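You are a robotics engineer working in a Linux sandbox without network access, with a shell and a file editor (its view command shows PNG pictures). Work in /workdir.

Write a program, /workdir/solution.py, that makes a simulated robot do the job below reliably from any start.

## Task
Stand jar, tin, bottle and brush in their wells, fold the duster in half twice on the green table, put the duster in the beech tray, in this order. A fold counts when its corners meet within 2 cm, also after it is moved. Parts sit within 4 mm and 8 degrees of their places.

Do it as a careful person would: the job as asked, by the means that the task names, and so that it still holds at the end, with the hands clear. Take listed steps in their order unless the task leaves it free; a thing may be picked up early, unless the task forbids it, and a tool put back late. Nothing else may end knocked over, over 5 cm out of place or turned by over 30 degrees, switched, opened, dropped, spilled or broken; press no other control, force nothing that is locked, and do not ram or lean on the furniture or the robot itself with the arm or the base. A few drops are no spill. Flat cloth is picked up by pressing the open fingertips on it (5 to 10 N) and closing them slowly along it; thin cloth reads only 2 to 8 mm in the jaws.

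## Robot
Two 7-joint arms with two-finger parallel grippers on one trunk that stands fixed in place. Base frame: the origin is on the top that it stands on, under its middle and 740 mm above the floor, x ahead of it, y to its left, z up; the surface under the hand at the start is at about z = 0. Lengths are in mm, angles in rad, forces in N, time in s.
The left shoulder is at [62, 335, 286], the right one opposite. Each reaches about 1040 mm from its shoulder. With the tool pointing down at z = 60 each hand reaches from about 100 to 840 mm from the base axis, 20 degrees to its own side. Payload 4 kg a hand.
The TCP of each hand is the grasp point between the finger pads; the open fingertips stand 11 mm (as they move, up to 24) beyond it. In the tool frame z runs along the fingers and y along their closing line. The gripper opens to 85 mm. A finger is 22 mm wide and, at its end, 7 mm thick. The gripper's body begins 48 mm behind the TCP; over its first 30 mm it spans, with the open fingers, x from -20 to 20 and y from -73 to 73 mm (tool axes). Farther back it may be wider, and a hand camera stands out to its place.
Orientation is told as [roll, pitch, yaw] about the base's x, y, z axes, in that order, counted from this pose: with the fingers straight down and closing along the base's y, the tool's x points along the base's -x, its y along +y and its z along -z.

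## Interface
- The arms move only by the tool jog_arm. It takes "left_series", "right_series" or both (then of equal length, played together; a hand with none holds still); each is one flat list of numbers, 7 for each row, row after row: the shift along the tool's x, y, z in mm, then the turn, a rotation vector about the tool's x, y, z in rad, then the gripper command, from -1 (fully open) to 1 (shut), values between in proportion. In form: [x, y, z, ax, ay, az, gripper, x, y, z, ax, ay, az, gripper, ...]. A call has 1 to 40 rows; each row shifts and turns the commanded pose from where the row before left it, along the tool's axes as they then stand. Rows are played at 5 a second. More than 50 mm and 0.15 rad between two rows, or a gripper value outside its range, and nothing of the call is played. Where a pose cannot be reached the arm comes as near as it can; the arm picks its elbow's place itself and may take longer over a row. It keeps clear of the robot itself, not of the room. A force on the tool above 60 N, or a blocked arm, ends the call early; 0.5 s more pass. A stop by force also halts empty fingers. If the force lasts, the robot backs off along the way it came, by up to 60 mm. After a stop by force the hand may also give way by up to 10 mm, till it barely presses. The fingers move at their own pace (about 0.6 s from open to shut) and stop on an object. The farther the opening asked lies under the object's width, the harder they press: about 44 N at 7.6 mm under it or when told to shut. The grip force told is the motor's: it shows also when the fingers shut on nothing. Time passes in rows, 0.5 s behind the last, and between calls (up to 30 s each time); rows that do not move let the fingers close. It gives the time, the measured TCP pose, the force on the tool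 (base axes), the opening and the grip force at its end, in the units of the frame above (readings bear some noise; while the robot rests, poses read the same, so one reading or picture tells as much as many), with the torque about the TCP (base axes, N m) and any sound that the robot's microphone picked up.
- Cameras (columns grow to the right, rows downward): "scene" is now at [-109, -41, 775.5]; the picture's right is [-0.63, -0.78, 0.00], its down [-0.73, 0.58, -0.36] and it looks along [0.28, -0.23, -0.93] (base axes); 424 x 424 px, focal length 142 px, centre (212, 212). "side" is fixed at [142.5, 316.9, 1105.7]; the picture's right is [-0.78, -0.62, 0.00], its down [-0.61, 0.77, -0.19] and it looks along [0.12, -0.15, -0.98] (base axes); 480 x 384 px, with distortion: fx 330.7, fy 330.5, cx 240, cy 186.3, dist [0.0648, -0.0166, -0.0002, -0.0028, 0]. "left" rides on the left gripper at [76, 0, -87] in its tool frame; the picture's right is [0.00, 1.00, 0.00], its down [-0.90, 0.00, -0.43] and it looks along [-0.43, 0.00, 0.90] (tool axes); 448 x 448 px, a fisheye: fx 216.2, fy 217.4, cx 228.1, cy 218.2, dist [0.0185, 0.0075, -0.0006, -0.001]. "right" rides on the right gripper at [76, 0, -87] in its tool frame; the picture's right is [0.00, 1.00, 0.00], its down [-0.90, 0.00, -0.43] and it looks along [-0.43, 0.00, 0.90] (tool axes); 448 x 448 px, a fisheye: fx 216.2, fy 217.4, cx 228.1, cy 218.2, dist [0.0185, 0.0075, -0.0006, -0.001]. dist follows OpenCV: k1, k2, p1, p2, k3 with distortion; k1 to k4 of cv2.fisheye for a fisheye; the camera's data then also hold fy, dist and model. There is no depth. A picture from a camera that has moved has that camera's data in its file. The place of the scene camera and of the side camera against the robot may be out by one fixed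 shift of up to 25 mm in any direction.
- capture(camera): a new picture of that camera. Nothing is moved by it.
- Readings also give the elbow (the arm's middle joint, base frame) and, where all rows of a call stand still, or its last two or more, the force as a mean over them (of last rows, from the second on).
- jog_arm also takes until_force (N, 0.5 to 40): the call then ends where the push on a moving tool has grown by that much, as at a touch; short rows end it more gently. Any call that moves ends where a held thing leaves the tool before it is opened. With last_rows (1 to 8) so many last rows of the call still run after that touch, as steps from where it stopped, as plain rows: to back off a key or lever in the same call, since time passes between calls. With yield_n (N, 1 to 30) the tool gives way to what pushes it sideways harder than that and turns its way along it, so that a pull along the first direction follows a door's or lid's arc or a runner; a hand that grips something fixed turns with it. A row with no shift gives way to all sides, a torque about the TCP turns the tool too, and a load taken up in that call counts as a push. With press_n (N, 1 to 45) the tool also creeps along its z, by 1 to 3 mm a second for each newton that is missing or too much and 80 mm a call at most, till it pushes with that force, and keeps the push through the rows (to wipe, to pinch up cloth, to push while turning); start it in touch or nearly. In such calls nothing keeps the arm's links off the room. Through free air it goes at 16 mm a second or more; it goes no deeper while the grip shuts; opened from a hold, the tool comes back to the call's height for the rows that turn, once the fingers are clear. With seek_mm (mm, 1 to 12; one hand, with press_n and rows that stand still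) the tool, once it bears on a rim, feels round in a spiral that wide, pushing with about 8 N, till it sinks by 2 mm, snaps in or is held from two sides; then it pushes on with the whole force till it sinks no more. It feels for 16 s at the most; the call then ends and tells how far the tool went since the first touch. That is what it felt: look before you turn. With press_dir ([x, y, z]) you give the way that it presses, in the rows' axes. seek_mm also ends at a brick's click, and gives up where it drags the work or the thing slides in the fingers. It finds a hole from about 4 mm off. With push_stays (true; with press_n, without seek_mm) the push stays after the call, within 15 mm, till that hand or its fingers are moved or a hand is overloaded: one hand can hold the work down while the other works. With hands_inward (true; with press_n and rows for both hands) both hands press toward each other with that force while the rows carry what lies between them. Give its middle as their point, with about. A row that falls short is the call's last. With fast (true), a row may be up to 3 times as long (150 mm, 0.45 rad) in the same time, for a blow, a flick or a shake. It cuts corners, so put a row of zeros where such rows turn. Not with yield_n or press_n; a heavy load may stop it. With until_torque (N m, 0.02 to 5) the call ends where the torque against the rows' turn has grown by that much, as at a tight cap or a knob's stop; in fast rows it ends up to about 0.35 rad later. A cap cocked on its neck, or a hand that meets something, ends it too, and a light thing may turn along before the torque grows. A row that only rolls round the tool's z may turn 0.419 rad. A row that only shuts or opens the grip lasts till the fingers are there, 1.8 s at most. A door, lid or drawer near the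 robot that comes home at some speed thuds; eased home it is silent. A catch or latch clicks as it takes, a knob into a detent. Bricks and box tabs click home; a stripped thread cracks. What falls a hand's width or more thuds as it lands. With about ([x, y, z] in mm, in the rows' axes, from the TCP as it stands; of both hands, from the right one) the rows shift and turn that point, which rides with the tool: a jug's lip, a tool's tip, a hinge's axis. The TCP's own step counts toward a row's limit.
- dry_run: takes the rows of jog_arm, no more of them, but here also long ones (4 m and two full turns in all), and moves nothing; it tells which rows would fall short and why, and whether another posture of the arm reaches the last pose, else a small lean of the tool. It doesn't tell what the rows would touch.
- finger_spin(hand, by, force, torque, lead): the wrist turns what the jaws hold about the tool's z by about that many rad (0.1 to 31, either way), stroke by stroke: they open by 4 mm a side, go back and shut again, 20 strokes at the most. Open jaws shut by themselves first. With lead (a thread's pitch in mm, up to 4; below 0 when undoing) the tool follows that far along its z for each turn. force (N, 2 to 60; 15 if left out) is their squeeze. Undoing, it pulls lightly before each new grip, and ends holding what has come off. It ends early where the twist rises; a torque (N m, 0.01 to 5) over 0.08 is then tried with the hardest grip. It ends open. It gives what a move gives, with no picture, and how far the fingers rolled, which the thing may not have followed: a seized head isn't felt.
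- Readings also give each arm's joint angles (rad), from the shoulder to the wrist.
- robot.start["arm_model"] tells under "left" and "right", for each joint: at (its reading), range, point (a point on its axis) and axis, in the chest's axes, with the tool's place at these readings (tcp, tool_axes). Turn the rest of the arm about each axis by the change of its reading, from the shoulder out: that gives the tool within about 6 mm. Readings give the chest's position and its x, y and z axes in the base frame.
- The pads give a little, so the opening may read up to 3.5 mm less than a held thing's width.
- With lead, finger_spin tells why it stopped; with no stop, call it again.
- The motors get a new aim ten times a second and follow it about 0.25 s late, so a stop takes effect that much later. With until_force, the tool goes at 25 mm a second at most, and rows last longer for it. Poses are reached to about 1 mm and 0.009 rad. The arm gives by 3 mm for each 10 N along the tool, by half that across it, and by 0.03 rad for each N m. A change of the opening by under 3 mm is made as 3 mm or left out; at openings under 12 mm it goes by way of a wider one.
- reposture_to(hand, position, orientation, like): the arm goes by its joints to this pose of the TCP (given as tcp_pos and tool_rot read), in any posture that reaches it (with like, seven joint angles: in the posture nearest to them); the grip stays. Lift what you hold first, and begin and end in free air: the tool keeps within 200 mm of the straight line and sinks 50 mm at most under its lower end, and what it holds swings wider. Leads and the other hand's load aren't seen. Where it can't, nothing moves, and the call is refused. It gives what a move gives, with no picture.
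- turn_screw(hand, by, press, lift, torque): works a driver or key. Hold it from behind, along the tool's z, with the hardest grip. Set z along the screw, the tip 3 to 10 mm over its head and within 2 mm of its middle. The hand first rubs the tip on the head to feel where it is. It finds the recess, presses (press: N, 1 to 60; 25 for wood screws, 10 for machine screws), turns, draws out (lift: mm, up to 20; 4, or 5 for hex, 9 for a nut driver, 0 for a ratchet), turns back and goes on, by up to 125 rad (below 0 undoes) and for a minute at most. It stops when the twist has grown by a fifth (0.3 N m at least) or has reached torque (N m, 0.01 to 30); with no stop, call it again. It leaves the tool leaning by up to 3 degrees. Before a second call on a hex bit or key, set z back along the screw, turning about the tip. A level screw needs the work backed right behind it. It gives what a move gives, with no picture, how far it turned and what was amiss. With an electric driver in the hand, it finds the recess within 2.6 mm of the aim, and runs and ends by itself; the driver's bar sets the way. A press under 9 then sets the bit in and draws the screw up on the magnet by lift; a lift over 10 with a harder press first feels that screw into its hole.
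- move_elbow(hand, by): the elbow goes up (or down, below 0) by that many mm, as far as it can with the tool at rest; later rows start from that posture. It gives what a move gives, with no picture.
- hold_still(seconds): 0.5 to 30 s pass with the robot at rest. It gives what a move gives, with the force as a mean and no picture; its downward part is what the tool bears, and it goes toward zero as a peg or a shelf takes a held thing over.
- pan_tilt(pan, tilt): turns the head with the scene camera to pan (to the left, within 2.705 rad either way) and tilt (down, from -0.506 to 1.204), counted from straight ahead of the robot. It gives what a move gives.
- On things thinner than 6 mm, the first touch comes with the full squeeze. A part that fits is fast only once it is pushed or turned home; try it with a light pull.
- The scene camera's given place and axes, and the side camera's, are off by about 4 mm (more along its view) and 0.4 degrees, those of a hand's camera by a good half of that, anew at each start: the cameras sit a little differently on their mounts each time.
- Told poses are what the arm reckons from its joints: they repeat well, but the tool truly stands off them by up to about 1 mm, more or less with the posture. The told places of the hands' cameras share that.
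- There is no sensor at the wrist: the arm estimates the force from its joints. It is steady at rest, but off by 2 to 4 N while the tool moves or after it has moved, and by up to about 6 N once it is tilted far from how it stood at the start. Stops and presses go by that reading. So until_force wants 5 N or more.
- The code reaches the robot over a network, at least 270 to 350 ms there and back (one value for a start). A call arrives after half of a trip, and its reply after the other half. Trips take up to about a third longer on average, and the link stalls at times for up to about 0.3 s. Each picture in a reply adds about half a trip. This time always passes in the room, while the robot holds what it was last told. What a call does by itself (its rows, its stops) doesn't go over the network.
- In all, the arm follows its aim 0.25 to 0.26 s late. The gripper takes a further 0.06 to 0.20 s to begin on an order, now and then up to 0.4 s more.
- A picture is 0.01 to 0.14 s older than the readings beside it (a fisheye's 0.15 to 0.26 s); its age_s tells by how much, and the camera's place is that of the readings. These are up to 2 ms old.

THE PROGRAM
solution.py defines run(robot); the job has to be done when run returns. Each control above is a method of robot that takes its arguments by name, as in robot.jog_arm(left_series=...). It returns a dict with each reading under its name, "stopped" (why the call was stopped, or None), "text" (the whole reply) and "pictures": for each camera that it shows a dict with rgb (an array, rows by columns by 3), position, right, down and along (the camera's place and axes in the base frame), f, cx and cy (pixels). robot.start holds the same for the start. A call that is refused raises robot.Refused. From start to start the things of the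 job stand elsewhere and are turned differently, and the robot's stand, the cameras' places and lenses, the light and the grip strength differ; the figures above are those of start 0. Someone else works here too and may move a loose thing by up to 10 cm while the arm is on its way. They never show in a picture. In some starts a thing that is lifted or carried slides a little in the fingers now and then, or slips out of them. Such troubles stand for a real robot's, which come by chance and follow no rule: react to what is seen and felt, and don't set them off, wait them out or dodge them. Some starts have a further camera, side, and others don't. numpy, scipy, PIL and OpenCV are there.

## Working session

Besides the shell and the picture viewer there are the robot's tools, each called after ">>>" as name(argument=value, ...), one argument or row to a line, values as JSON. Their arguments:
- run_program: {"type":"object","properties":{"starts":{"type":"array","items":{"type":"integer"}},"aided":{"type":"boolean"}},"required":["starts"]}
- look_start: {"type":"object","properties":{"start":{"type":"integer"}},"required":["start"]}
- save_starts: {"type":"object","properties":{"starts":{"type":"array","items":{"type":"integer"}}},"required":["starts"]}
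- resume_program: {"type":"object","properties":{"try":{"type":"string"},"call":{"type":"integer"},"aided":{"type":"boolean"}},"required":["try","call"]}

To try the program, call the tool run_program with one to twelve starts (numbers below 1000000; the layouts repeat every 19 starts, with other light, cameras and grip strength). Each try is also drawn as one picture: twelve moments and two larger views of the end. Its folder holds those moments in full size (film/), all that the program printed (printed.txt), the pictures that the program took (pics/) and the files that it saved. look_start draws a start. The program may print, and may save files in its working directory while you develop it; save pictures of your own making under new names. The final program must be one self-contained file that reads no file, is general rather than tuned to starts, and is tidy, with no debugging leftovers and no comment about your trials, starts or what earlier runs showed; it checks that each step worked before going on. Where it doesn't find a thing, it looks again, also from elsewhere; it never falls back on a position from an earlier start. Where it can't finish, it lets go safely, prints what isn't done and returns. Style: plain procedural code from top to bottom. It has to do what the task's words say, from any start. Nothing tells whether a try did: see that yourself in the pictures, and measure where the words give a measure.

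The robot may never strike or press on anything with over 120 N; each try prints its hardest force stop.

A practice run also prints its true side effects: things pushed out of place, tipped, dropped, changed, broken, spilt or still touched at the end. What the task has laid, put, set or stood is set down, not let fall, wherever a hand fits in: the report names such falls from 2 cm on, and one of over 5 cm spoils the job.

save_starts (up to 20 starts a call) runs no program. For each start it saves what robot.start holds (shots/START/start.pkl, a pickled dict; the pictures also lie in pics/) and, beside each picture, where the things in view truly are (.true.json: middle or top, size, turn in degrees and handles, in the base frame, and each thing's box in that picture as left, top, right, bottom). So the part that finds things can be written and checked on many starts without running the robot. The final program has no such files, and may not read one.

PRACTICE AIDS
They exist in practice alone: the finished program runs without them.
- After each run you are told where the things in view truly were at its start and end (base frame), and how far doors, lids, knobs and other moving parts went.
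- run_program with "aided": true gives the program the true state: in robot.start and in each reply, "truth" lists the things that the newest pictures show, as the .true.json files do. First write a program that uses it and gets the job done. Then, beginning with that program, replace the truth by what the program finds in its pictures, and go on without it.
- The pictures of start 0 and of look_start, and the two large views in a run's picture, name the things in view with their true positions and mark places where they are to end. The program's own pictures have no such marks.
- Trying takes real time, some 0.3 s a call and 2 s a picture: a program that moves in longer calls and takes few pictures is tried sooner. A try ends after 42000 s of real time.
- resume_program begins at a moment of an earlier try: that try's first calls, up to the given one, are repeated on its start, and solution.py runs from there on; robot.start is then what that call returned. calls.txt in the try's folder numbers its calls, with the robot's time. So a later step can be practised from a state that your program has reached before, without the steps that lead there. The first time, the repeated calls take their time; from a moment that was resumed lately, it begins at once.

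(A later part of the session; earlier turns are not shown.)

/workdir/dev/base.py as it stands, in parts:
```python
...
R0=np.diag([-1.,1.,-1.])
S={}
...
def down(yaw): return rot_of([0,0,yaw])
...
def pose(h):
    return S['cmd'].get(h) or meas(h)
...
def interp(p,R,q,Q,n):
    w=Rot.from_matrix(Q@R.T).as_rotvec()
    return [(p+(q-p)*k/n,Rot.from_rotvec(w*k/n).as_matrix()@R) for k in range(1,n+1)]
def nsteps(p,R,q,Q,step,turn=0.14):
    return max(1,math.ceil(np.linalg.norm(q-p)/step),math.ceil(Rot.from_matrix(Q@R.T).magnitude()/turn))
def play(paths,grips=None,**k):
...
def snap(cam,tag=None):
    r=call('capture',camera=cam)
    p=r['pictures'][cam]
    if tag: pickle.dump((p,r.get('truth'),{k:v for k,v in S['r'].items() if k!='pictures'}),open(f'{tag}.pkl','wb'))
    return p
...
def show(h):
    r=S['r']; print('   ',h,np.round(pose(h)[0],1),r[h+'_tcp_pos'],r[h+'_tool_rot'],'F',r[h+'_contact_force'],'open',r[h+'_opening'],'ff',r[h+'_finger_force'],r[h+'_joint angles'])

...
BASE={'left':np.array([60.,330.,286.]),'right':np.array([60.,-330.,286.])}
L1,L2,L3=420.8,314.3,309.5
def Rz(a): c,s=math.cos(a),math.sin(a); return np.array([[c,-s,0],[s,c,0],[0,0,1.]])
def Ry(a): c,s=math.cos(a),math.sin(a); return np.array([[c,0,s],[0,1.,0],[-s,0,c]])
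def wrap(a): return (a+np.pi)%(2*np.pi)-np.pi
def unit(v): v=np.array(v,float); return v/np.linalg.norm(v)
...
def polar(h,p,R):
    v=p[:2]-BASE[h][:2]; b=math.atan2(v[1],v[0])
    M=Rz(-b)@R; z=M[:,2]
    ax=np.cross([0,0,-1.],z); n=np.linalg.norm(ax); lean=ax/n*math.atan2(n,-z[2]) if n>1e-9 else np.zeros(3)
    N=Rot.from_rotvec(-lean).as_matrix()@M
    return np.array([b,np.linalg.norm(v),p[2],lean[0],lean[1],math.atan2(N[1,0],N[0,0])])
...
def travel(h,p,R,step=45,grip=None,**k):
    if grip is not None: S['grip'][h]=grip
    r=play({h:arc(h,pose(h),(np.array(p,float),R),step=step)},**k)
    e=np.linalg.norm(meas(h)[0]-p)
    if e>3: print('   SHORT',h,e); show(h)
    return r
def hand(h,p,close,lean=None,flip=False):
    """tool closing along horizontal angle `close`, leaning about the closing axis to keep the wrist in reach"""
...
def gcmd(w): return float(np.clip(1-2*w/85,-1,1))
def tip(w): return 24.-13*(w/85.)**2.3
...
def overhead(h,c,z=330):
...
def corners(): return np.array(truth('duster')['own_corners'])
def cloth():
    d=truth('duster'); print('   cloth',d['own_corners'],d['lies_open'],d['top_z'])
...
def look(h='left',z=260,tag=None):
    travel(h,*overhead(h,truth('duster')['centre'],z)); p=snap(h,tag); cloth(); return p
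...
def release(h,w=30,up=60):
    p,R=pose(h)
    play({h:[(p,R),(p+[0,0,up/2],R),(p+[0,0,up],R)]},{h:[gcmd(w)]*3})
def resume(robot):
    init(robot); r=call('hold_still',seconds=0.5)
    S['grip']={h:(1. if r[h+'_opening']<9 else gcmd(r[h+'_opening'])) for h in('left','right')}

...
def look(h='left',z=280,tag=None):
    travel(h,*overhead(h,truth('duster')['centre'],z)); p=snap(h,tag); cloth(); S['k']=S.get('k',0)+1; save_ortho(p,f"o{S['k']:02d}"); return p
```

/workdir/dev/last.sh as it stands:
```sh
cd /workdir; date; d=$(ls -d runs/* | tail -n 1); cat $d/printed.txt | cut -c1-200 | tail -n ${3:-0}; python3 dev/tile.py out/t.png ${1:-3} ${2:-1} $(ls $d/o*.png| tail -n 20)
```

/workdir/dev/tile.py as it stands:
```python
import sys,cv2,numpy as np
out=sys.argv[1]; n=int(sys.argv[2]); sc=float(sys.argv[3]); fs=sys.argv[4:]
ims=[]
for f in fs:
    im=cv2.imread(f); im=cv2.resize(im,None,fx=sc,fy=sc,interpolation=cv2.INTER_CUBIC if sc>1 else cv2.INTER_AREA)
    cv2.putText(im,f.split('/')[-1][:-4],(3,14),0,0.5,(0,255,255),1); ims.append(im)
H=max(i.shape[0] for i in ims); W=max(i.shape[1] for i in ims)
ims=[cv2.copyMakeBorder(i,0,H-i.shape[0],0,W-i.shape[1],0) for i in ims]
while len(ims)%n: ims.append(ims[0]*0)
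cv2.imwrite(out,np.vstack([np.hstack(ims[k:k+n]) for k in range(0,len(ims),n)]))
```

>>> resume_program(
  try="runs/007_start9",
  call=38,
  aided=true,
)

```text
start 9: the program ran to its end; ended at 118 s after 15 calls; force stops 0; side effects: none; picture: runs/008_start9/film.png
truly, at the start (base frame, mm): oak holder middle [246.0, 18.0, 14.0], turned 58.0 degrees; beeswax jar middle [361.0, -27.0, 35.0], turned 114.0 degrees; polish tin middle [276.0, -83.0, 43.0], turned -30.0 degrees; oil bottle middle [410.0, -137.0, 15.0], turned -135.0 degrees; stubby brush middle [435.0, -33.0, 53.0], turned -133.0 degrees; duster middle [639.0, 600.0, 24.0], its own corners [[613.0, 649.0, 6.0], [717.0, 640.0, 4.0], [720.0, 562.0, 1.0], [525.0, 562.0, 11.0]], 20% lying open; green table top [230.0, 209.0, 0.0], turned 45.0 degrees; beech tray top [736.0, 378.0, 4.0], turned 44.0 degrees; polish board middle [371.0, -46.0, 4.0], turned 45.0 degrees; beech tray middle [736.0, 378.0, 13.0], turned 44.0 degrees
truly, at the end (base frame, mm): oak holder middle [246.0, 18.0, 14.0], turned 58.0 degrees; beeswax jar middle [361.0, -27.0, 35.0], turned 114.0 degrees; polish tin middle [276.0, -83.0, 43.0], turned -30.0 degrees; oil bottle middle [410.0, -137.0, 15.0], turned -135.0 degrees; stubby brush middle [435.0, -33.0, 53.0], turned -133.0 degrees; duster middle [461.0, 444.0, 10.0], its own corners [[511.0, 554.0, 1.0], [298.0, 485.0, 3.0], [512.0, 285.0, 1.0], [490.0, 465.0, 11.0]], 51% lying open; green table top [230.0, 209.0, 0.0], turned 45.0 degrees; beech tray top [736.0, 378.0, 4.0], turned 44.0 degrees; polish board middle [371.0, -46.0, 4.0], turned 45.0 degrees; beech tray middle [736.0, 378.0, 13.0], turned 44.0 degrees
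[2] jog_arm wall 0.7 t=93.8 stopped=None
[3] capture wall 0.9 t=None stopped=None
   cloth [[414.0, 649.0, 4.0], [194.0, 446.0, 3.0], [380.0, 226.0, 1.0], [452.0, 485.0, 14.0]] 0.72 32.0
[600. 429.   2.] [497.94141228 467.61676292]
[4] jog_arm wall 2.2 t=97.7 stopped=None
[5] jog_arm wall 2.4 t=99.3 stopped=None
    left [497.9 467.6  20.2] [497.8, 470.0, 26.4] [-0.007, 0.002, -1.928] F [-2.1, 0.5, 10.7] open 36.9 ff 1.6 [-0.419, 0.754, -0.168, 1.798, 0.209, 0.613, -1.089]
[6] jog_arm wall 22.8 t=105.8 stopped=None
    left [497.9 467.6  22. ] [498.0, 469.6, 27.4] [-0.002, 0.002, -1.932] F [-1.4, 1.7, 8.8] open 6.5 ff 6.8 [-0.422, 0.75, -0.171, 1.801, 0.209, 0.607, -1.086]
   cloth [[409.0, 634.0, 1.0], [201.0, 458.0, 3.0], [407.0, 230.0, 1.0], [459.0, 463.0, 9.0]] 0.72 27.0
[7] jog_arm wall 6.7 t=107.7 stopped=None
   cloth [[444.0, 577.0, 1.0], [241.0, 468.0, 4.0], [482.0, 296.0, 1.0], [457.0, 479.0, 98.0]] 0.53 152.0
[8] capture wall 1.6 t=None stopped=None
[9] jog_arm wall 5.2 t=109.3 stopped=None
   cloth [[505.0, 550.0, 1.0], [299.0, 485.0, 3.0], [506.0, 287.0, 1.0], [522.0, 458.0, 86.0]] 0.51 152.0
[10] capture wall 1.8 t=None stopped=None
[11] jog_arm wall 7.2 t=111.8 stopped=None
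   cloth [[509.0, 555.0, 1.0], [299.0, 485.0, 3.0], [511.0, 285.0, 1.0], [494.0, 471.0, 9.0]] 0.51 61.0
[12] jog_arm wall 5.1 t=113.0 stopped=None
   cloth [[510.0, 555.0, 1.0], [298.0, 485.0, 3.0], [512.0, 285.0, 1.0], [494.0, 467.0, 6.0]] 0.5 41.0
[13] jog_arm wall 7.6 t=115.0 stopped=None
[14] jog_arm wall 1.4 t=117.0 stopped=None
[15] capture wall 0.8 t=None stopped=None
   cloth [[511.0, 554.0, 1.0], [298.0, 485.0, 3.0], [512.0, 285.0, 1.0], [490.0, 465.0, 11.0]] 0.51 56.0
```

```bash
cd /workdir; bash dev/last.sh
```

```text
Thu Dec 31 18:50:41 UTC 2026
```

View /workdir/out/t.png

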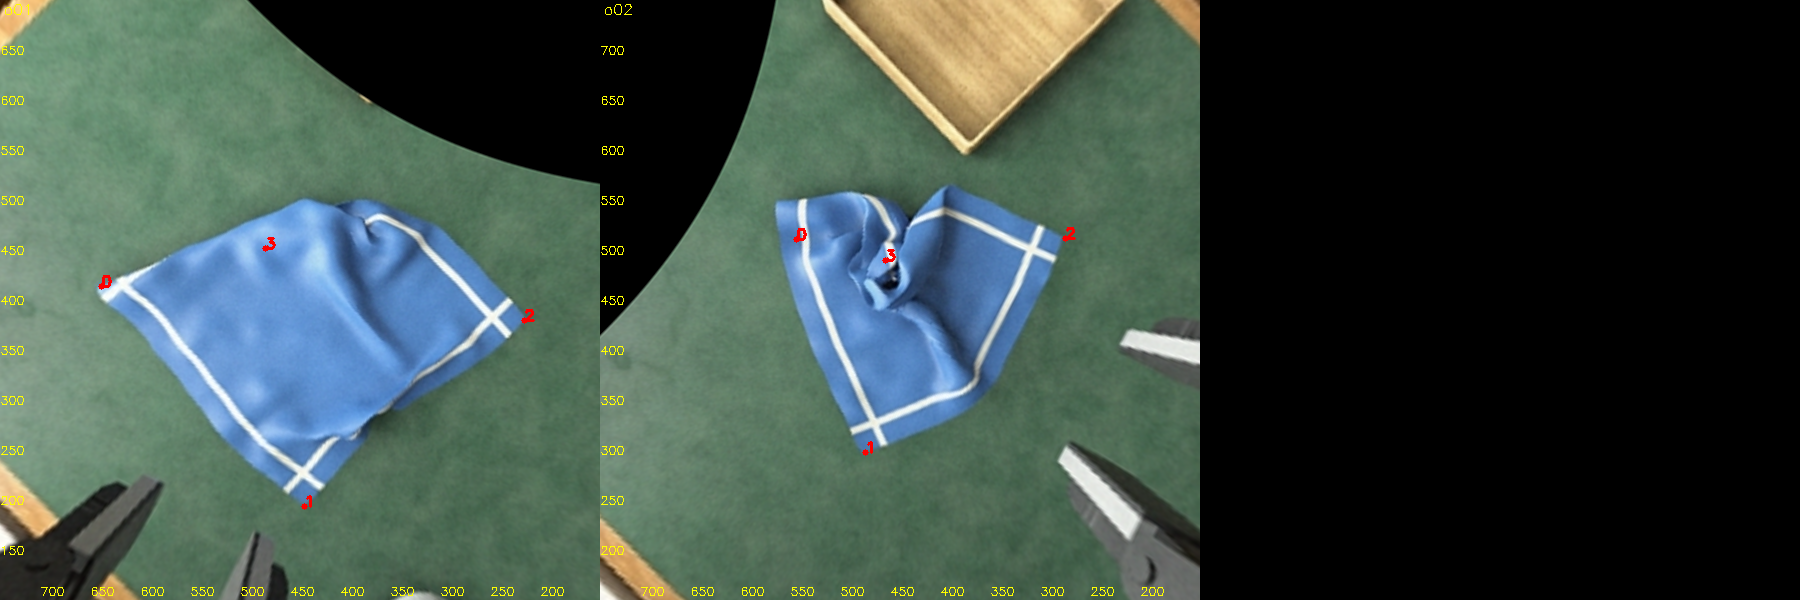

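```bash
cd /workdir; python3 - <<'E'
s=open('dev/base.py').read()
s+='''
def leaned(h,P,yaw,lo=290,hi=690,ext=24):
    """pose with fingertips at P, upright yaw `yaw`, leaning radially no more than reach needs"""
    P=np.array(P,float); v=P[:2]-BASE[h][:2]; b=math.atan2(v[1],v[0]); r=np.linalg.norm(v); dz=P[2]-286; L=L3+ext
    ts=np.linspace(-1.2,1.4,261); d=np.hypot(r-L*np.sin(ts),dz+L*np.cos(ts))
    t=ts[np.argmin(np.abs(ts)+np.maximum(0,lo-d)+np.maximum(0,d-hi))]
    R=Rz(b)@Ry(-t)@Rz(yaw-b)@R0
    return P-R[:,2]*ext,R
def tips(h): p,R=pose(h); return p+24*R[:,2]
def yaw_of(h): c=polar(h,*pose(h)); return c[0]+c[5]+np.pi
def carry(T,step=30,**k):
    """T: hand -> list of fingertip way points (x,y,z[,yaw])"""
    paths={h:[] for h in T}; cur={h:np.append(tips(h),yaw_of(h)) for h in T}; last={h:pose(h) for h in T}
    for i in range(len(next(iter(T.values())))):
        nx={h:np.append(T[h][i],cur[h][3])[:4] for h in T}
        for h in T: nx[h][3]=cur[h][3]+wrap(nx[h][3]-cur[h][3])
        n=max(max(1,math.ceil(np.linalg.norm((nx[h]-cur[h])[:3])/step),math.ceil(abs(nx[h][3]-cur[h][3])/.12)) for h in T)
        for j in range(1,n+1):
            G={}
            for h in T: w=cur[h]+(nx[h]-cur[h])*j/n; G[h]=leaned(h,w[:3],w[3])
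            m=max(nsteps(*last[h],*G[h],48) for h in T)
            for h in T: paths[h]+=interp(*last[h],*G[h],m); last[h]=G[h]
        cur=nx
    return play(paths,**k)
def pinch(h,xy,close,w=40,depth=0.,z=0.,lean=None,bias=(0,0),n=3):
    R=hand(h,[xy[0],xy[1],20],close,lean); zt=R[:,2]; P=np.array([xy[0],xy[1],z])+R[:,0]*11*np.sign(R[2,0])*min(1,abs(R[2,0])*8)
    travel(h,P-zt*tip(w)+[0,0,70],R,grip=gcmd(w))
    p=P-zt*tip(w); B=np.array([bias[0],bias[1],0.])
    play({h:interp(*pose(h),p+[0,0,10],R,2)+interp(p+[0,0,10],R,p-[0,0,depth],R,2)}); show(h)
    W=[w*.7,w*.4,0,0]
    r=play({h:[(P-zt*tip(v)+[0,0,-depth]+B*(1-v/w),R) for v in W]},{h:[gcmd(v) for v in W]}); show(h)
    print([l for l in r['text'].split('\\n') if not l.startswith(('left_','right_','chest','head'))])
    return R
'''
open('dev/base.py','w').write(s)
E
cat > dev/e7.py <<'E'
def run(robot):
    resume(robot); S['v']=1
    snap('left'); C=corners()
    e=unit((C[2]-C[1])[:2]); n=np.array([-e[1],e[0]]); a=math.atan2(e[1],e[0]); N=np.append(n,0); E=np.append(e,0)
    pinch('left',C[1][:2]+e*26+n*16,a,w=36,bias=e*16); snap('left'); cloth(); C=corners()
    pinch('right',C[2][:2]-e*26+n*16,a,w=36,bias=-e*16); snap('right'); cloth()
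    m=(tips('left')+tips('right'))/2; m[2]=0; half=np.linalg.norm(tips('left')-tips('right'))/2; print(half)
    def both(pts,hf,**k): carry({'left':[m+N*a-E*hf+[0,0,z] for a,z in pts],'right':[m+N*a+E*hf+[0,0,z] for a,z in pts]},**k); cloth(); show('left'); show('right')
    both([(60,150),(150,330)],half+5); snap('left'); snap('side')
    both([(230,320)],half+12); snap('left')
    both([(230,250),(-40,40),(-60,6)],half+12); snap('left'); snap('right')
    play({h:[pose(h)] for h in('left','right')},{h:[gcmd(30)] for h in('left','right')}); cloth()
    both([(-60,100)],half+12)
    travel('right',[300,-60,330],down(np.pi))
    look()
E
cat dev/base.py dev/e7.py > solution.py
```

```text
(no output)
```

>>> resume_program(
  try="runs/007_start9",
  call=38,
  aided=true,
)

```text
start 9: the program ran to its end; ended at 128 s after 23 calls; force stops 0; side effects: none; picture: runs/009_start9/film.png
truly, at the start (base frame, mm): oak holder middle [246.0, 18.0, 14.0], turned 58.0 degrees; beeswax jar middle [361.0, -27.0, 35.0], turned 114.0 degrees; polish tin middle [276.0, -83.0, 43.0], turned -30.0 degrees; oil bottle middle [410.0, -137.0, 15.0], turned -135.0 degrees; stubby brush middle [435.0, -33.0, 53.0], turned -133.0 degrees; duster middle [639.0, 600.0, 24.0], its own corners [[613.0, 649.0, 6.0], [717.0, 640.0, 4.0], [720.0, 562.0, 1.0], [525.0, 562.0, 11.0]], 20% lying open; green table top [230.0, 209.0, 0.0], turned 45.0 degrees; beech tray top [736.0, 378.0, 4.0], turned 44.0 degrees; polish board middle [371.0, -46.0, 4.0], turned 45.0 degrees; beech tray middle [736.0, 378.0, 13.0], turned 44.0 degrees
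truly, at the end (base frame, mm): oak holder middle [246.0, 18.0, 14.0], turned 58.0 degrees; beeswax jar middle [361.0, -27.0, 35.0], turned 114.0 degrees; polish tin middle [276.0, -83.0, 43.0], turned -30.0 degrees; oil bottle middle [410.0, -137.0, 15.0], turned -135.0 degrees; stubby brush middle [435.0, -33.0, 53.0], turned -133.0 degrees; duster middle [364.0, 391.0, 2.0], its own corners [[394.0, 612.0, 1.0], [150.0, 415.0, 1.0], [332.0, 176.0, 1.0], [550.0, 376.0, 24.0]], 96% lying open; green table top [230.0, 209.0, 0.0], turned 45.0 degrees; beech tray top [736.0, 378.0, 4.0], turned 44.0 degrees; polish board middle [371.0, -46.0, 4.0], turned 45.0 degrees
11] jog_arm wall 12.4 t=109.7 stopped=None
   cloth [[359.0, 596.0, 66.0], [343.0, 522.0, 310.0], [479.0, 351.0, 309.0], [513.0, 356.0, 76.0]] 0.17 348.0
    left [340.9 522.  354. ] [340.8, 522.2, 354.7] [-0.004, 0.0, -2.44] F [0.6, -0.6, -2.5] open 1.9 ff 34.8 [-0.913, 0.082, -0.34, 1.625, 0.031, 1.44, -0.134]
    right [472.5 345.8 349.5] [471.7, 346.0, 349.1] [-0.227, 0.579, -2.506] F [0.9, 0.8, -0.5] open 2.5 ff 16.2 [0.986, 0.794, -0.098, 0.716, 0.082, 1.018, -0.351]
[12] capture wall 1.8 t=None stopped=None
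[13] capture wall 1.7 t=None stopped=None
[14] jog_arm wall 4.4 t=112.0 stopped=None
   cloth [[429.0, 651.0, 55.0], [400.0, 579.0, 299.0], [546.0, 402.0, 297.0], [594.0, 430.0, 71.0]] 0.18 337.0
    left [397.5 579.  344. ] [398.2, 579.1, 344.3] [-0.004, -0.002, -2.442] F [0.9, -0.9, -1.8] open 1.9 ff 34.6 [-0.925, 0.29, -0.4, 1.421, 0.115, 1.456, -0.175]
    right [535.7 389.4 336.4] [533.7, 390.3, 335.4] [-0.298, 0.766, -2.559] F [-0.8, 2.4, -0.4] open 2.5 ff 15.4 [0.953, 0.88, -0.096, 0.712, 0.087, 0.74, -0.316]
[15] capture wall 1.8 t=None stopped=None
[16] jog_arm wall 15.4 t=116.8 stopped=None
   cloth [[395.0, 613.0, 1.0], [161.0, 399.0, 1.0], [319.0, 197.0, 1.0], [550.0, 376.0, 24.0]] 0.92 24.0
    left [186.2 397.1  27.1] [186.2, 396.6, 28.3] [-0.113, -0.494, -2.41] F [2.5, -1.0, 4.0] open 1.9 ff 35.0 [-0.698, 0.709, -0.271, 2.365, 0.262, 0.613, -0.513]
    right [323.9 216.8  30. ] [320.4, 216.0, 30.0] [-0.002, -0.002, -2.437] F [-0.3, 3.6, 0.2] open 2.5 ff 15.9 [1.082, 0.981, -0.082, 1.208, 0.079, 0.956, -0.468]
[17] capture wall 1.9 t=None stopped=None
[18] capture wall 2.5 t=None stopped=None
[19] jog_arm wall 9.4 t=120.5 stopped=None
   cloth [[394.0, 612.0, 1.0], [153.0, 411.0, 2.0], [332.0, 176.0, 1.0], [550.0, 376.0, 24.0]] 0.96 24.0
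[20] jog_arm wall 2.5 t=122.3 stopped=None
   cloth [[394.0, 612.0, 1.0], [150.0, 415.0, 1.0], [332.0, 176.0, 1.0], [550.0, 376.0, 24.0]] 0.96 24.0
    left [184.5 396.2 122. ] [184.6, 396.2, 122.3] [-0.096, -0.401, -2.417] F [-0.6, 0.2, -2.2] open 30.1 ff 0.2 [-0.796, 0.332, -0.377, 2.368, 0.12, 0.88, -0.387]
    right [323.9 216.8 124. ] [321.6, 215.8, 124.8] [-0.004, -0.002, -2.437] F [0.5, 2.0, 0.2] open 29.4 ff 0.1 [1.077, 0.86, -0.091, 1.127, 0.072, 1.157, -0.461]
[21] jog_arm wall 2.1 t=125.6 stopped=None
[22] jog_arm wall 1.2 t=127.6 stopped=None
[23] capture wall 0.7 t=None stopped=None
   cloth [[394.0, 612.0, 1.0], [150.0, 415.0, 1.0], [332.0, 176.0, 1.0], [550.0, 376.0, 24.0]] 0.96 24.0
```

```bash
cd /workdir; d=$(ls -d runs/* | tail -n 1); head -n 22 $d/printed.txt|cut -c1-200;  python3 dev/tile.py out/t.png 4 1 $(ls $d/pics/*.png | tail -n 8) $d/o*.png
```

```text
[2] capture wall 0.8 t=None stopped=None
[3] jog_arm wall 1.7 t=95.8 stopped=None
[4] jog_arm wall 2.1 t=97.4 stopped=None
    left [220.9 434.7  24.6] [220.0, 434.7, 26.7] [-0.002, -0.354, -2.436] F [0.3, -0.9, 6.3] open 36.3 ff 0.6 [-0.852, 0.656, -0.304, 2.342, 0.276, 0.541, -0.391]
[5] jog_arm wall 3.5 t=99.1 stopped=None
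    left [231.7 422.9  26.3] [231.0, 423.2, 27.8] [-0.003, -0.351, -2.438] F [-0.3, -0.9, 3.7] open 1.9 ff 35.0 [-0.805, 0.653, -0.314, 2.337, 0.253, 0.539, -0.424]
['time_s: 99.1', "left joints allow a turn about the tool's z of: [4.887, -4.538]"]
[6] capture wall 1.4 t=None stopped=None
   cloth [[412.0, 649.0, 4.0], [211.0, 425.0, 1.0], [381.0, 226.0, 1.0], [452.0, 484.0, 14.0]] 0.7 32.0
[7] jog_arm wall 8.2 t=102.5 stopped=None
   SHORT right 3.260915623059653
    right [376.4 256.2  92.2] [373.4, 255.7, 91.1] [-0.002, -0.012, -2.436] F [-0.3, 2.0, -0.5] open 35.6 ff 0.0 [1.045, 1.063, -0.087, 0.805, 0.075, 1.286, -0.405]
[8] jog_arm wall 4.7 t=104.1 stopped=None
    right [376.4 256.2  22.2] [373.8, 256.5, 24.5] [-0.004, -0.002, -2.437] F [-0.8, 0.1, 4.5] open 36.0 ff 0.5 [1.045, 1.131, -0.084, 0.876, 0.079, 1.136, -0.408]
[9] jog_arm wall 4.9 t=105.7 stopped=None
    right [366.1 268.4  24. ] [364.0, 268.7, 25.8] [-0.007, 0.0, -2.433] F [1.4, 1.0, 3.8] open 2.5 ff 15.5 [1.068, 1.145, -0.084, 0.84, 0.077, 1.157, -0.426]
['time_s: 105.7', "right joints allow a turn about the tool's z of: [2.967, -3.84]"]
[10] capture wall 1.5 t=None stopped=None
   cloth [[412.0, 649.0, 4.0], [211.0, 425.0, 1.0], [362.0, 250.0, 1.0], [452.0, 484.0, 14.0]] 0.67 32.0
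102.53554437204271
[11] jog_arm wall 12.4 t=109.7 stopped=None
   cloth [[359.0, 596.0, 66.0], [343.0, 522.0, 310.0], [479.0, 351.0, 309.0], [513.0, 356.0, 76.0]] 0.17 348.0
```

View /workdir/out/t.png

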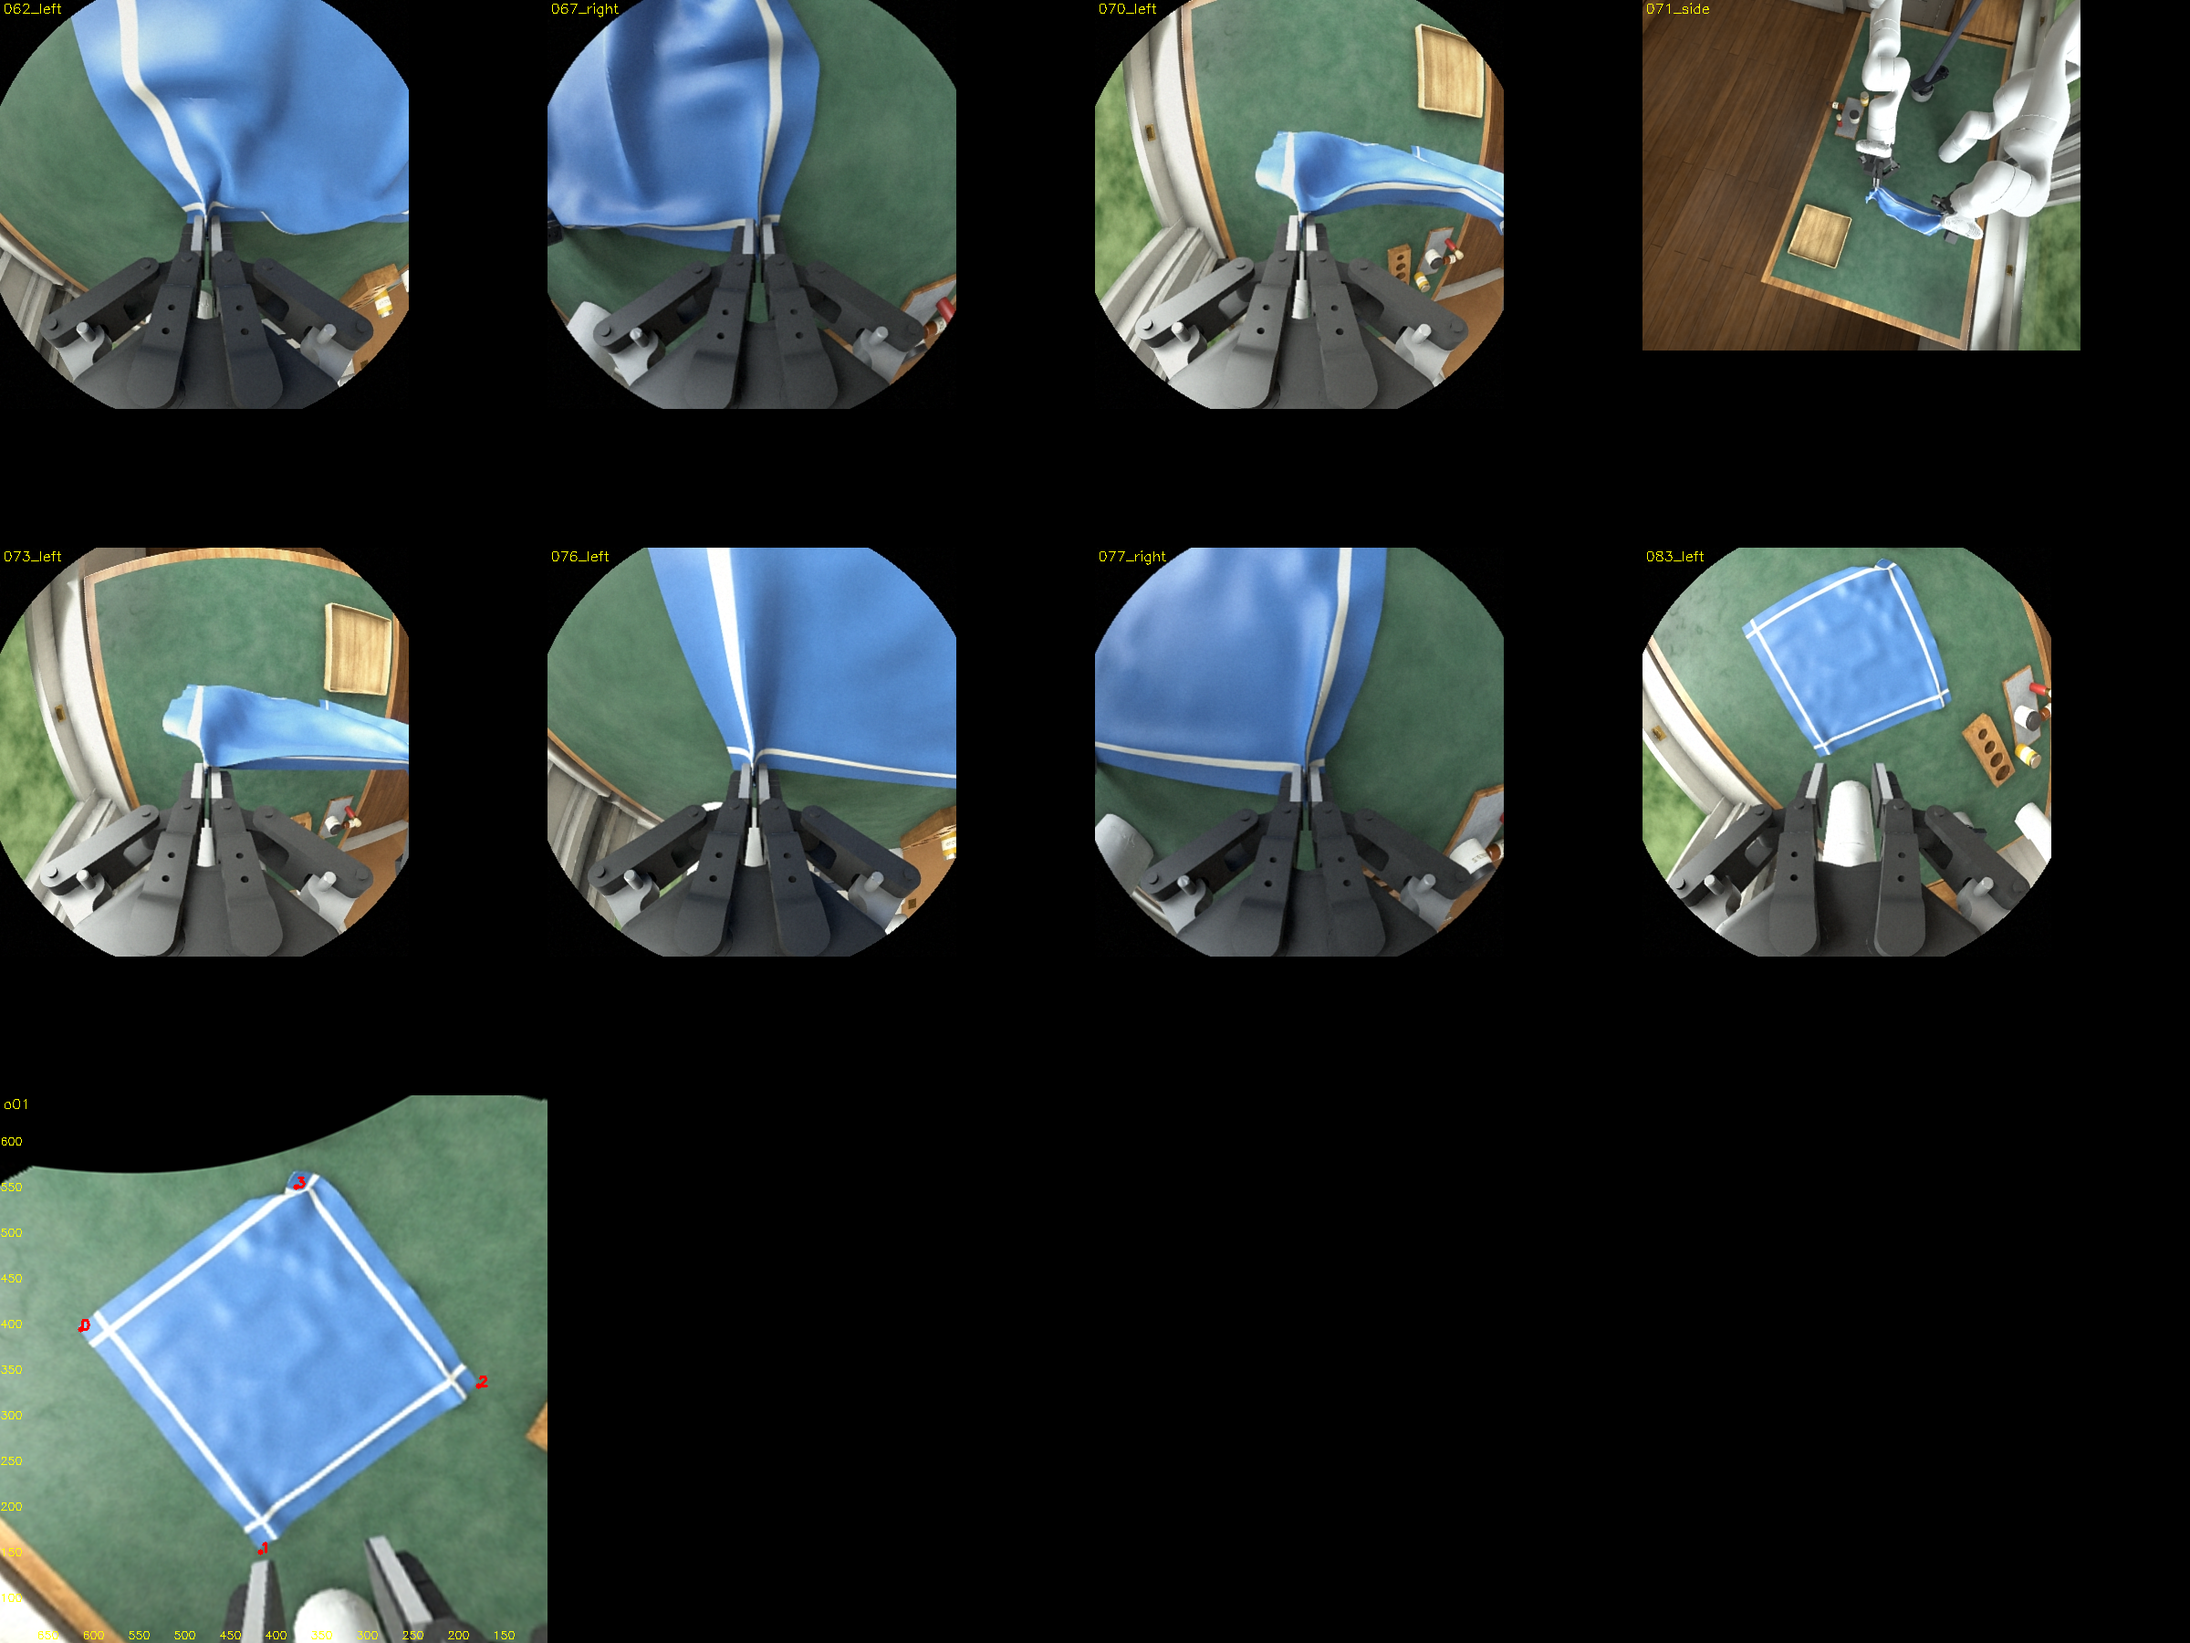

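```bash
cd /workdir; cat > dev/e8.py <<'E'
def run(robot):
    resume(robot); h='left'
    snap('left'); C=corners(); cen=C.mean(0)
    travel(h,*overhead(h,C[3]+[30,-30,0],60)); snap(h)
    o=unit((C[3]-cen)[:2]); a=math.atan2(o[1],o[0])
    pinch(h,C[3][:2]-o*8,a+np.pi/2,w=50); snap(h); cloth()
    t=tips(h); O=np.append(o,0)
    carry({h:[t+O*20+[0,0,20],t+O*70+[0,0,5]]},step=20); cloth()
    release(h); look()
    travel(h,*overhead(h,corners()[3]+[30,-30,0],60)); snap(h)
E
cat dev/base.py dev/e8.py > solution.py; tail -n 2 runs/009_start9/calls.txt
```

```text
60 127.6 s jog_arm
61 127.9 s capture
```

>>> resume_program(
  try="runs/009_start9",
  call=60,
  aided=true,
)

```text
start 9: the program ran to its end; ended at 152 s after 14 calls; force stops 0; side effects: none; picture: runs/010_start9/film.png
truly, at the start (base frame, mm): oak holder middle [246.0, 18.0, 14.0], turned 58.0 degrees; beeswax jar middle [361.0, -27.0, 35.0], turned 114.0 degrees; polish tin middle [276.0, -83.0, 43.0], turned -30.0 degrees; oil bottle middle [410.0, -137.0, 15.0], turned -135.0 degrees; stubby brush middle [435.0, -33.0, 53.0], turned -133.0 degrees; duster middle [639.0, 600.0, 24.0], its own corners [[613.0, 649.0, 6.0], [717.0, 640.0, 4.0], [720.0, 562.0, 1.0], [525.0, 562.0, 11.0]], 20% lying open; green table top [230.0, 209.0, 0.0], turned 45.0 degrees; beech tray top [736.0, 378.0, 4.0], turned 44.0 degrees; polish board middle [371.0, -46.0, 4.0], turned 45.0 degrees; beech tray middle [736.0, 378.0, 13.0], turned 44.0 degrees
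truly, at the end (base frame, mm): oak holder middle [246.0, 18.0, 14.0], turned 58.0 degrees; beeswax jar middle [361.0, -27.0, 35.0], turned 114.0 degrees; polish tin middle [276.0, -83.0, 43.0], turned -30.0 degrees; oil bottle middle [410.0, -137.0, 15.0], turned -135.0 degrees; stubby brush middle [435.0, -33.0, 53.0], turned -133.0 degrees; duster middle [426.0, 385.0, 2.0], its own corners [[448.0, 607.0, 1.0], [206.0, 403.0, 2.0], [408.0, 167.0, 1.0], [642.0, 368.0, 11.0]], 99% lying open; green table top [230.0, 209.0, 0.0], turned 45.0 degrees; beech tray top [768.0, 381.0, 4.0], turned 42.0 degrees; beech tray middle [768.0, 381.0, 13.0], turned 42.0 degrees; polish board middle [371.0, -46.0, 4.0], turned 45.0 degrees
    left [542.  376.8  20.2] [543.2, 375.1, 22.5] [0.002, 0.002, 3.04] F [0.2, -0.7, 2.3] open 50.5 ff 0.7 [-0.377, 0.843, -0.449, 1.705, 0.517, 0.71, -0.237]
    left [542.  376.8  24. ] [542.7, 375.4, 26.1] [-0.001, 0.007, 3.039] F [2.3, -0.9, 0.9] open 1.6 ff 34.9 [-0.377, 0.833, -0.449, 1.712, 0.517, 0.709, -0.239]
['time_s: 139.0', "left joints allow a turn about the tool's z of: [3.84, -4.189]"]
   cloth [[394.0, 613.0, 1.0], [150.0, 415.0, 2.0], [348.0, 174.0, 1.0], [557.0, 373.0, 15.0]] 0.96 15.0
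   cloth [[448.0, 607.0, 1.0], [206.0, 403.0, 2.0], [408.0, 167.0, 1.0], [627.0, 366.0, 19.0]] 0.96 19.0
   cloth [[448.0, 607.0, 1.0], [206.0, 403.0, 2.0], [408.0, 167.0, 1.0], [642.0, 368.0, 11.0]] 0.99 11.0
```

```bash
cd /workdir; d=$(ls -d runs/* | tail -n 1); python3 dev/tile.py out/t.png 3 1 $(ls $d/pics/*.png | tail -n 4) $d/o*.png
```

```text
(no output)
```

View /workdir/out/t.png

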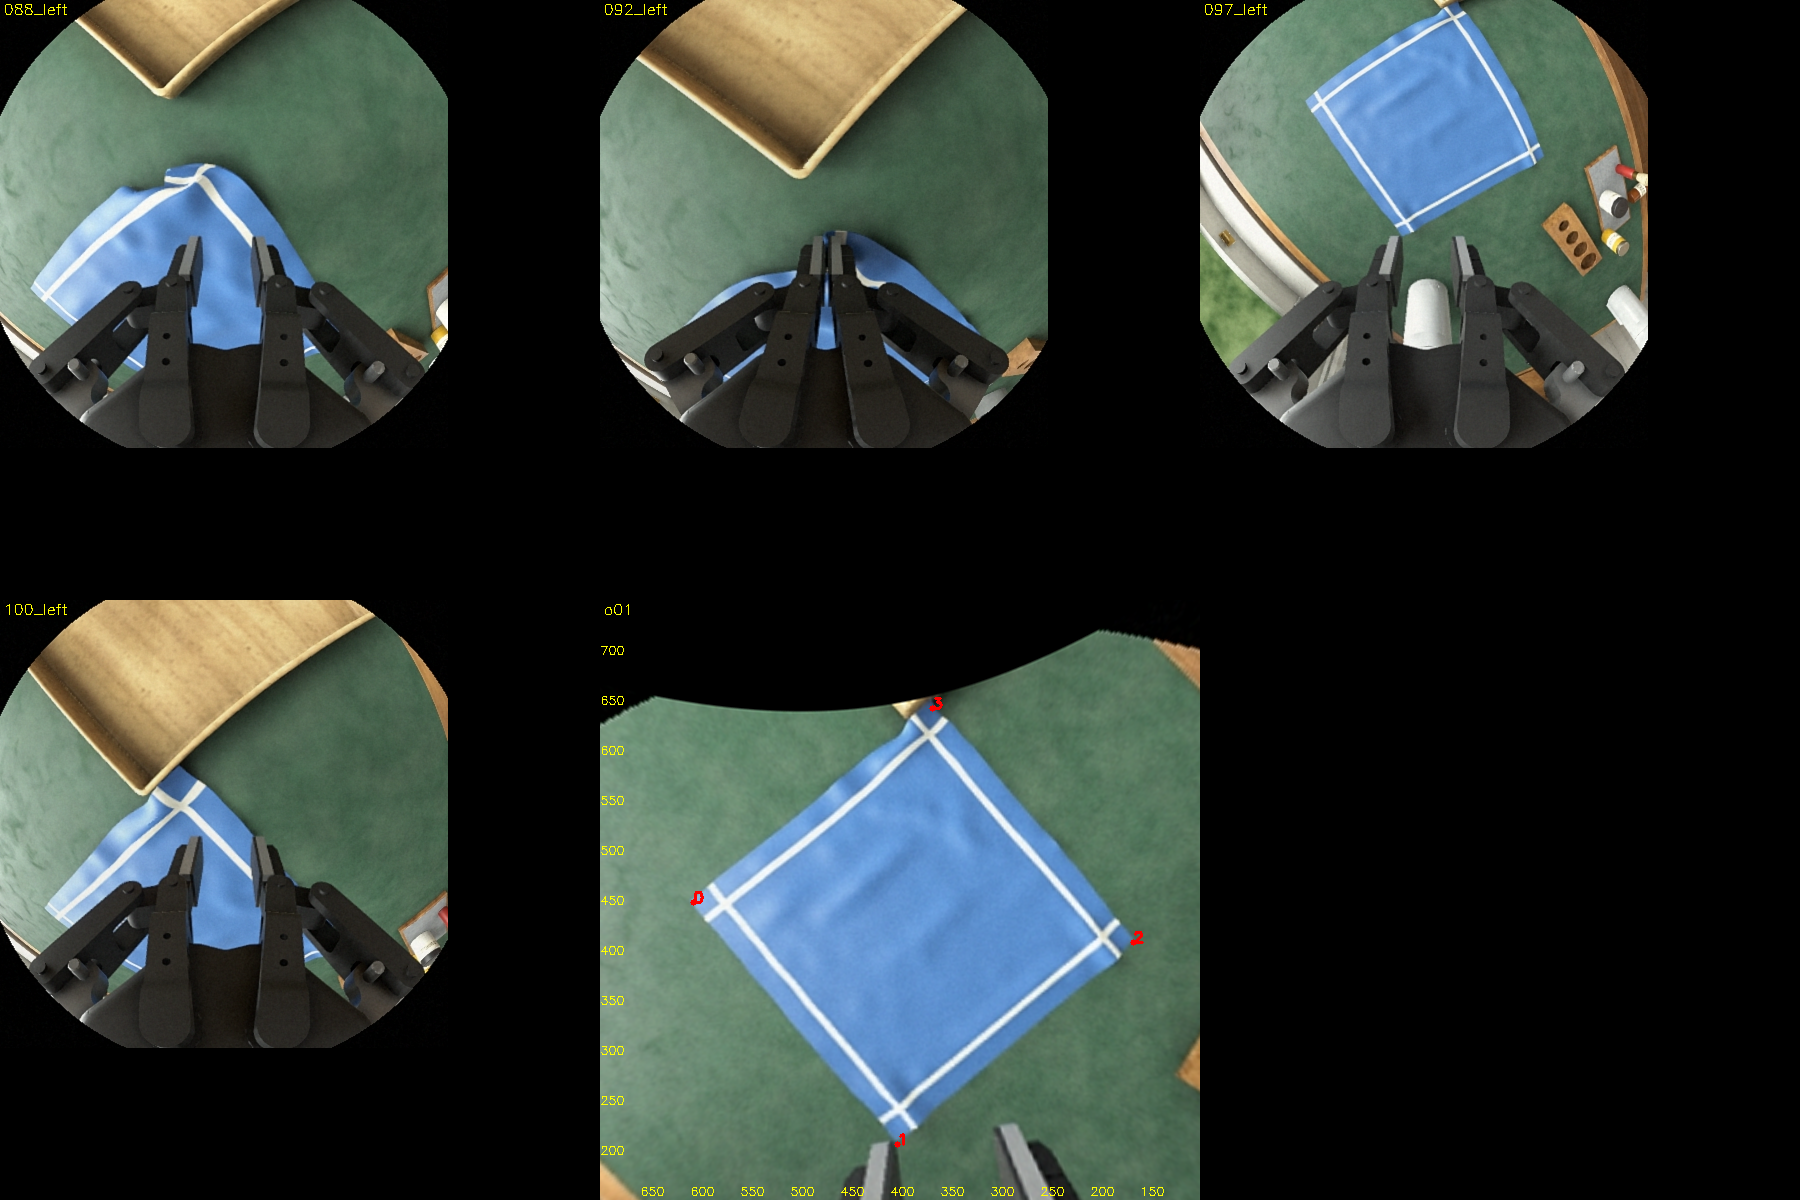

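```bash
cd /workdir; cat > dev/e9.py <<'E'
def run(robot):
    resume(robot); h='left'
    snap('left'); C=corners()
    A=(C[0]+C[1])/2; B=(C[2]+C[3])/2; A[2]=B[2]=0; n=unit(B-A); a=math.atan2(n[1],n[0]); L=np.linalg.norm(B-A)
    pinch(h,(A+n*26)[:2],a,w=40,bias=n[:2]*18); cloth(); t=tips(h); t[2]=0
    Z=np.array([0,0,1.])
    carry({h:[A+n*70+Z*50,A+n*130+Z*80]},step=25); cloth(); snap(h)
    carry({h:[A+n*200+Z*80]},step=25); cloth(); snap(h)
    carry({h:[A+n*(L-50)+Z*45,A+n*(L-22)+Z*10]},step=20); cloth(); snap(h)
    release(h); look()
E
cat dev/base.py dev/e9.py > solution.py; tail -n 4 runs/010_start9/calls.txt
```

```text
71 147.3 s jog_arm
72 147.6 s capture
73 151.0 s jog_arm
74 151.2 s capture
```

>>> resume_program(
  try="runs/010_start9",
  call=72,
  aided=true,
)

```text
start 9: the program ran to its end; ended at 167 s after 14 calls; force stops 0; side effects: none; picture: runs/011_start9/film.png
truly, at the start (base frame, mm): oak holder middle [246.0, 18.0, 14.0], turned 58.0 degrees; beeswax jar middle [361.0, -27.0, 35.0], turned 114.0 degrees; polish tin middle [276.0, -83.0, 43.0], turned -30.0 degrees; oil bottle middle [410.0, -137.0, 15.0], turned -135.0 degrees; stubby brush middle [435.0, -33.0, 53.0], turned -133.0 degrees; duster middle [639.0, 600.0, 24.0], its own corners [[613.0, 649.0, 6.0], [717.0, 640.0, 4.0], [720.0, 562.0, 1.0], [525.0, 562.0, 11.0]], 20% lying open; green table top [230.0, 209.0, 0.0], turned 45.0 degrees; beech tray top [736.0, 378.0, 4.0], turned 44.0 degrees; polish board middle [371.0, -46.0, 4.0], turned 45.0 degrees; beech tray middle [736.0, 378.0, 13.0], turned 44.0 degrees
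truly, at the end (base frame, mm): oak holder middle [246.0, 18.0, 14.0], turned 58.0 degrees; beeswax jar middle [361.0, -27.0, 35.0], turned 114.0 degrees; polish tin middle [276.0, -83.0, 43.0], turned -30.0 degrees; oil bottle middle [410.0, -137.0, 15.0], turned -135.0 degrees; stubby brush middle [435.0, -33.0, 53.0], turned -133.0 degrees; duster middle [480.0, 325.0, 5.0], its own corners [[499.0, 411.0, 15.0], [419.0, 380.0, 10.0], [420.0, 157.0, 1.0], [642.0, 368.0, 14.0]], 49% lying open; green table top [230.0, 209.0, 0.0], turned 45.0 degrees; beech tray top [768.0, 381.0, 4.0], turned 42.0 degrees; polish board middle [371.0, -46.0, 4.0], turned 45.0 degrees
    left [343.6 485.   21.7] [343.1, 484.0, 23.9] [-0.003, -0.003, -2.45] F [1.0, -0.6, 3.6] open 40.0 ff 0.4 [-0.646, 0.606, -0.194, 2.257, 0.372, 0.312, -0.56]
    left [355.2 471.2  24. ] [354.5, 470.0, 26.1] [0.002, -0.002, -2.444] F [0.3, 0.0, 3.8] open 2.8 ff 16.0 [-0.595, 0.602, -0.195, 2.248, 0.349, 0.319, -0.595]
['time_s: 155.2', "left joints allow a turn about the tool's z of: [4.538, -4.014]"]
   cloth [[427.0, 599.0, 1.0], [213.0, 408.0, 1.0], [408.0, 167.0, 1.0], [642.0, 368.0, 11.0]] 0.93 17.0
   cloth [[397.0, 492.0, 1.0], [315.0, 438.0, 1.0], [408.0, 167.0, 1.0], [641.0, 369.0, 11.0]] 0.72 95.0
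   cloth [[454.0, 451.0, 1.0], [389.0, 412.0, 1.0], [408.0, 167.0, 1.0], [641.0, 369.0, 11.0]] 0.55 95.0
   cloth [[499.0, 410.0, 15.0], [419.0, 377.0, 11.0], [420.0, 157.0, 1.0], [642.0, 368.0, 14.0]] 0.48 31.0
   cloth [[499.0, 411.0, 15.0], [419.0, 380.0, 10.0], [420.0, 157.0, 1.0], [642.0, 368.0, 14.0]] 0.49 33.0
```

```bash
cd /workdir; d=$(ls -d runs/* | tail -n 1); python3 dev/tile.py out/t.png 4 0.9 $(ls $d/pics/*.png | tail -n 4|head -n 3) $d/o*.png
```

```text
(no output)
```

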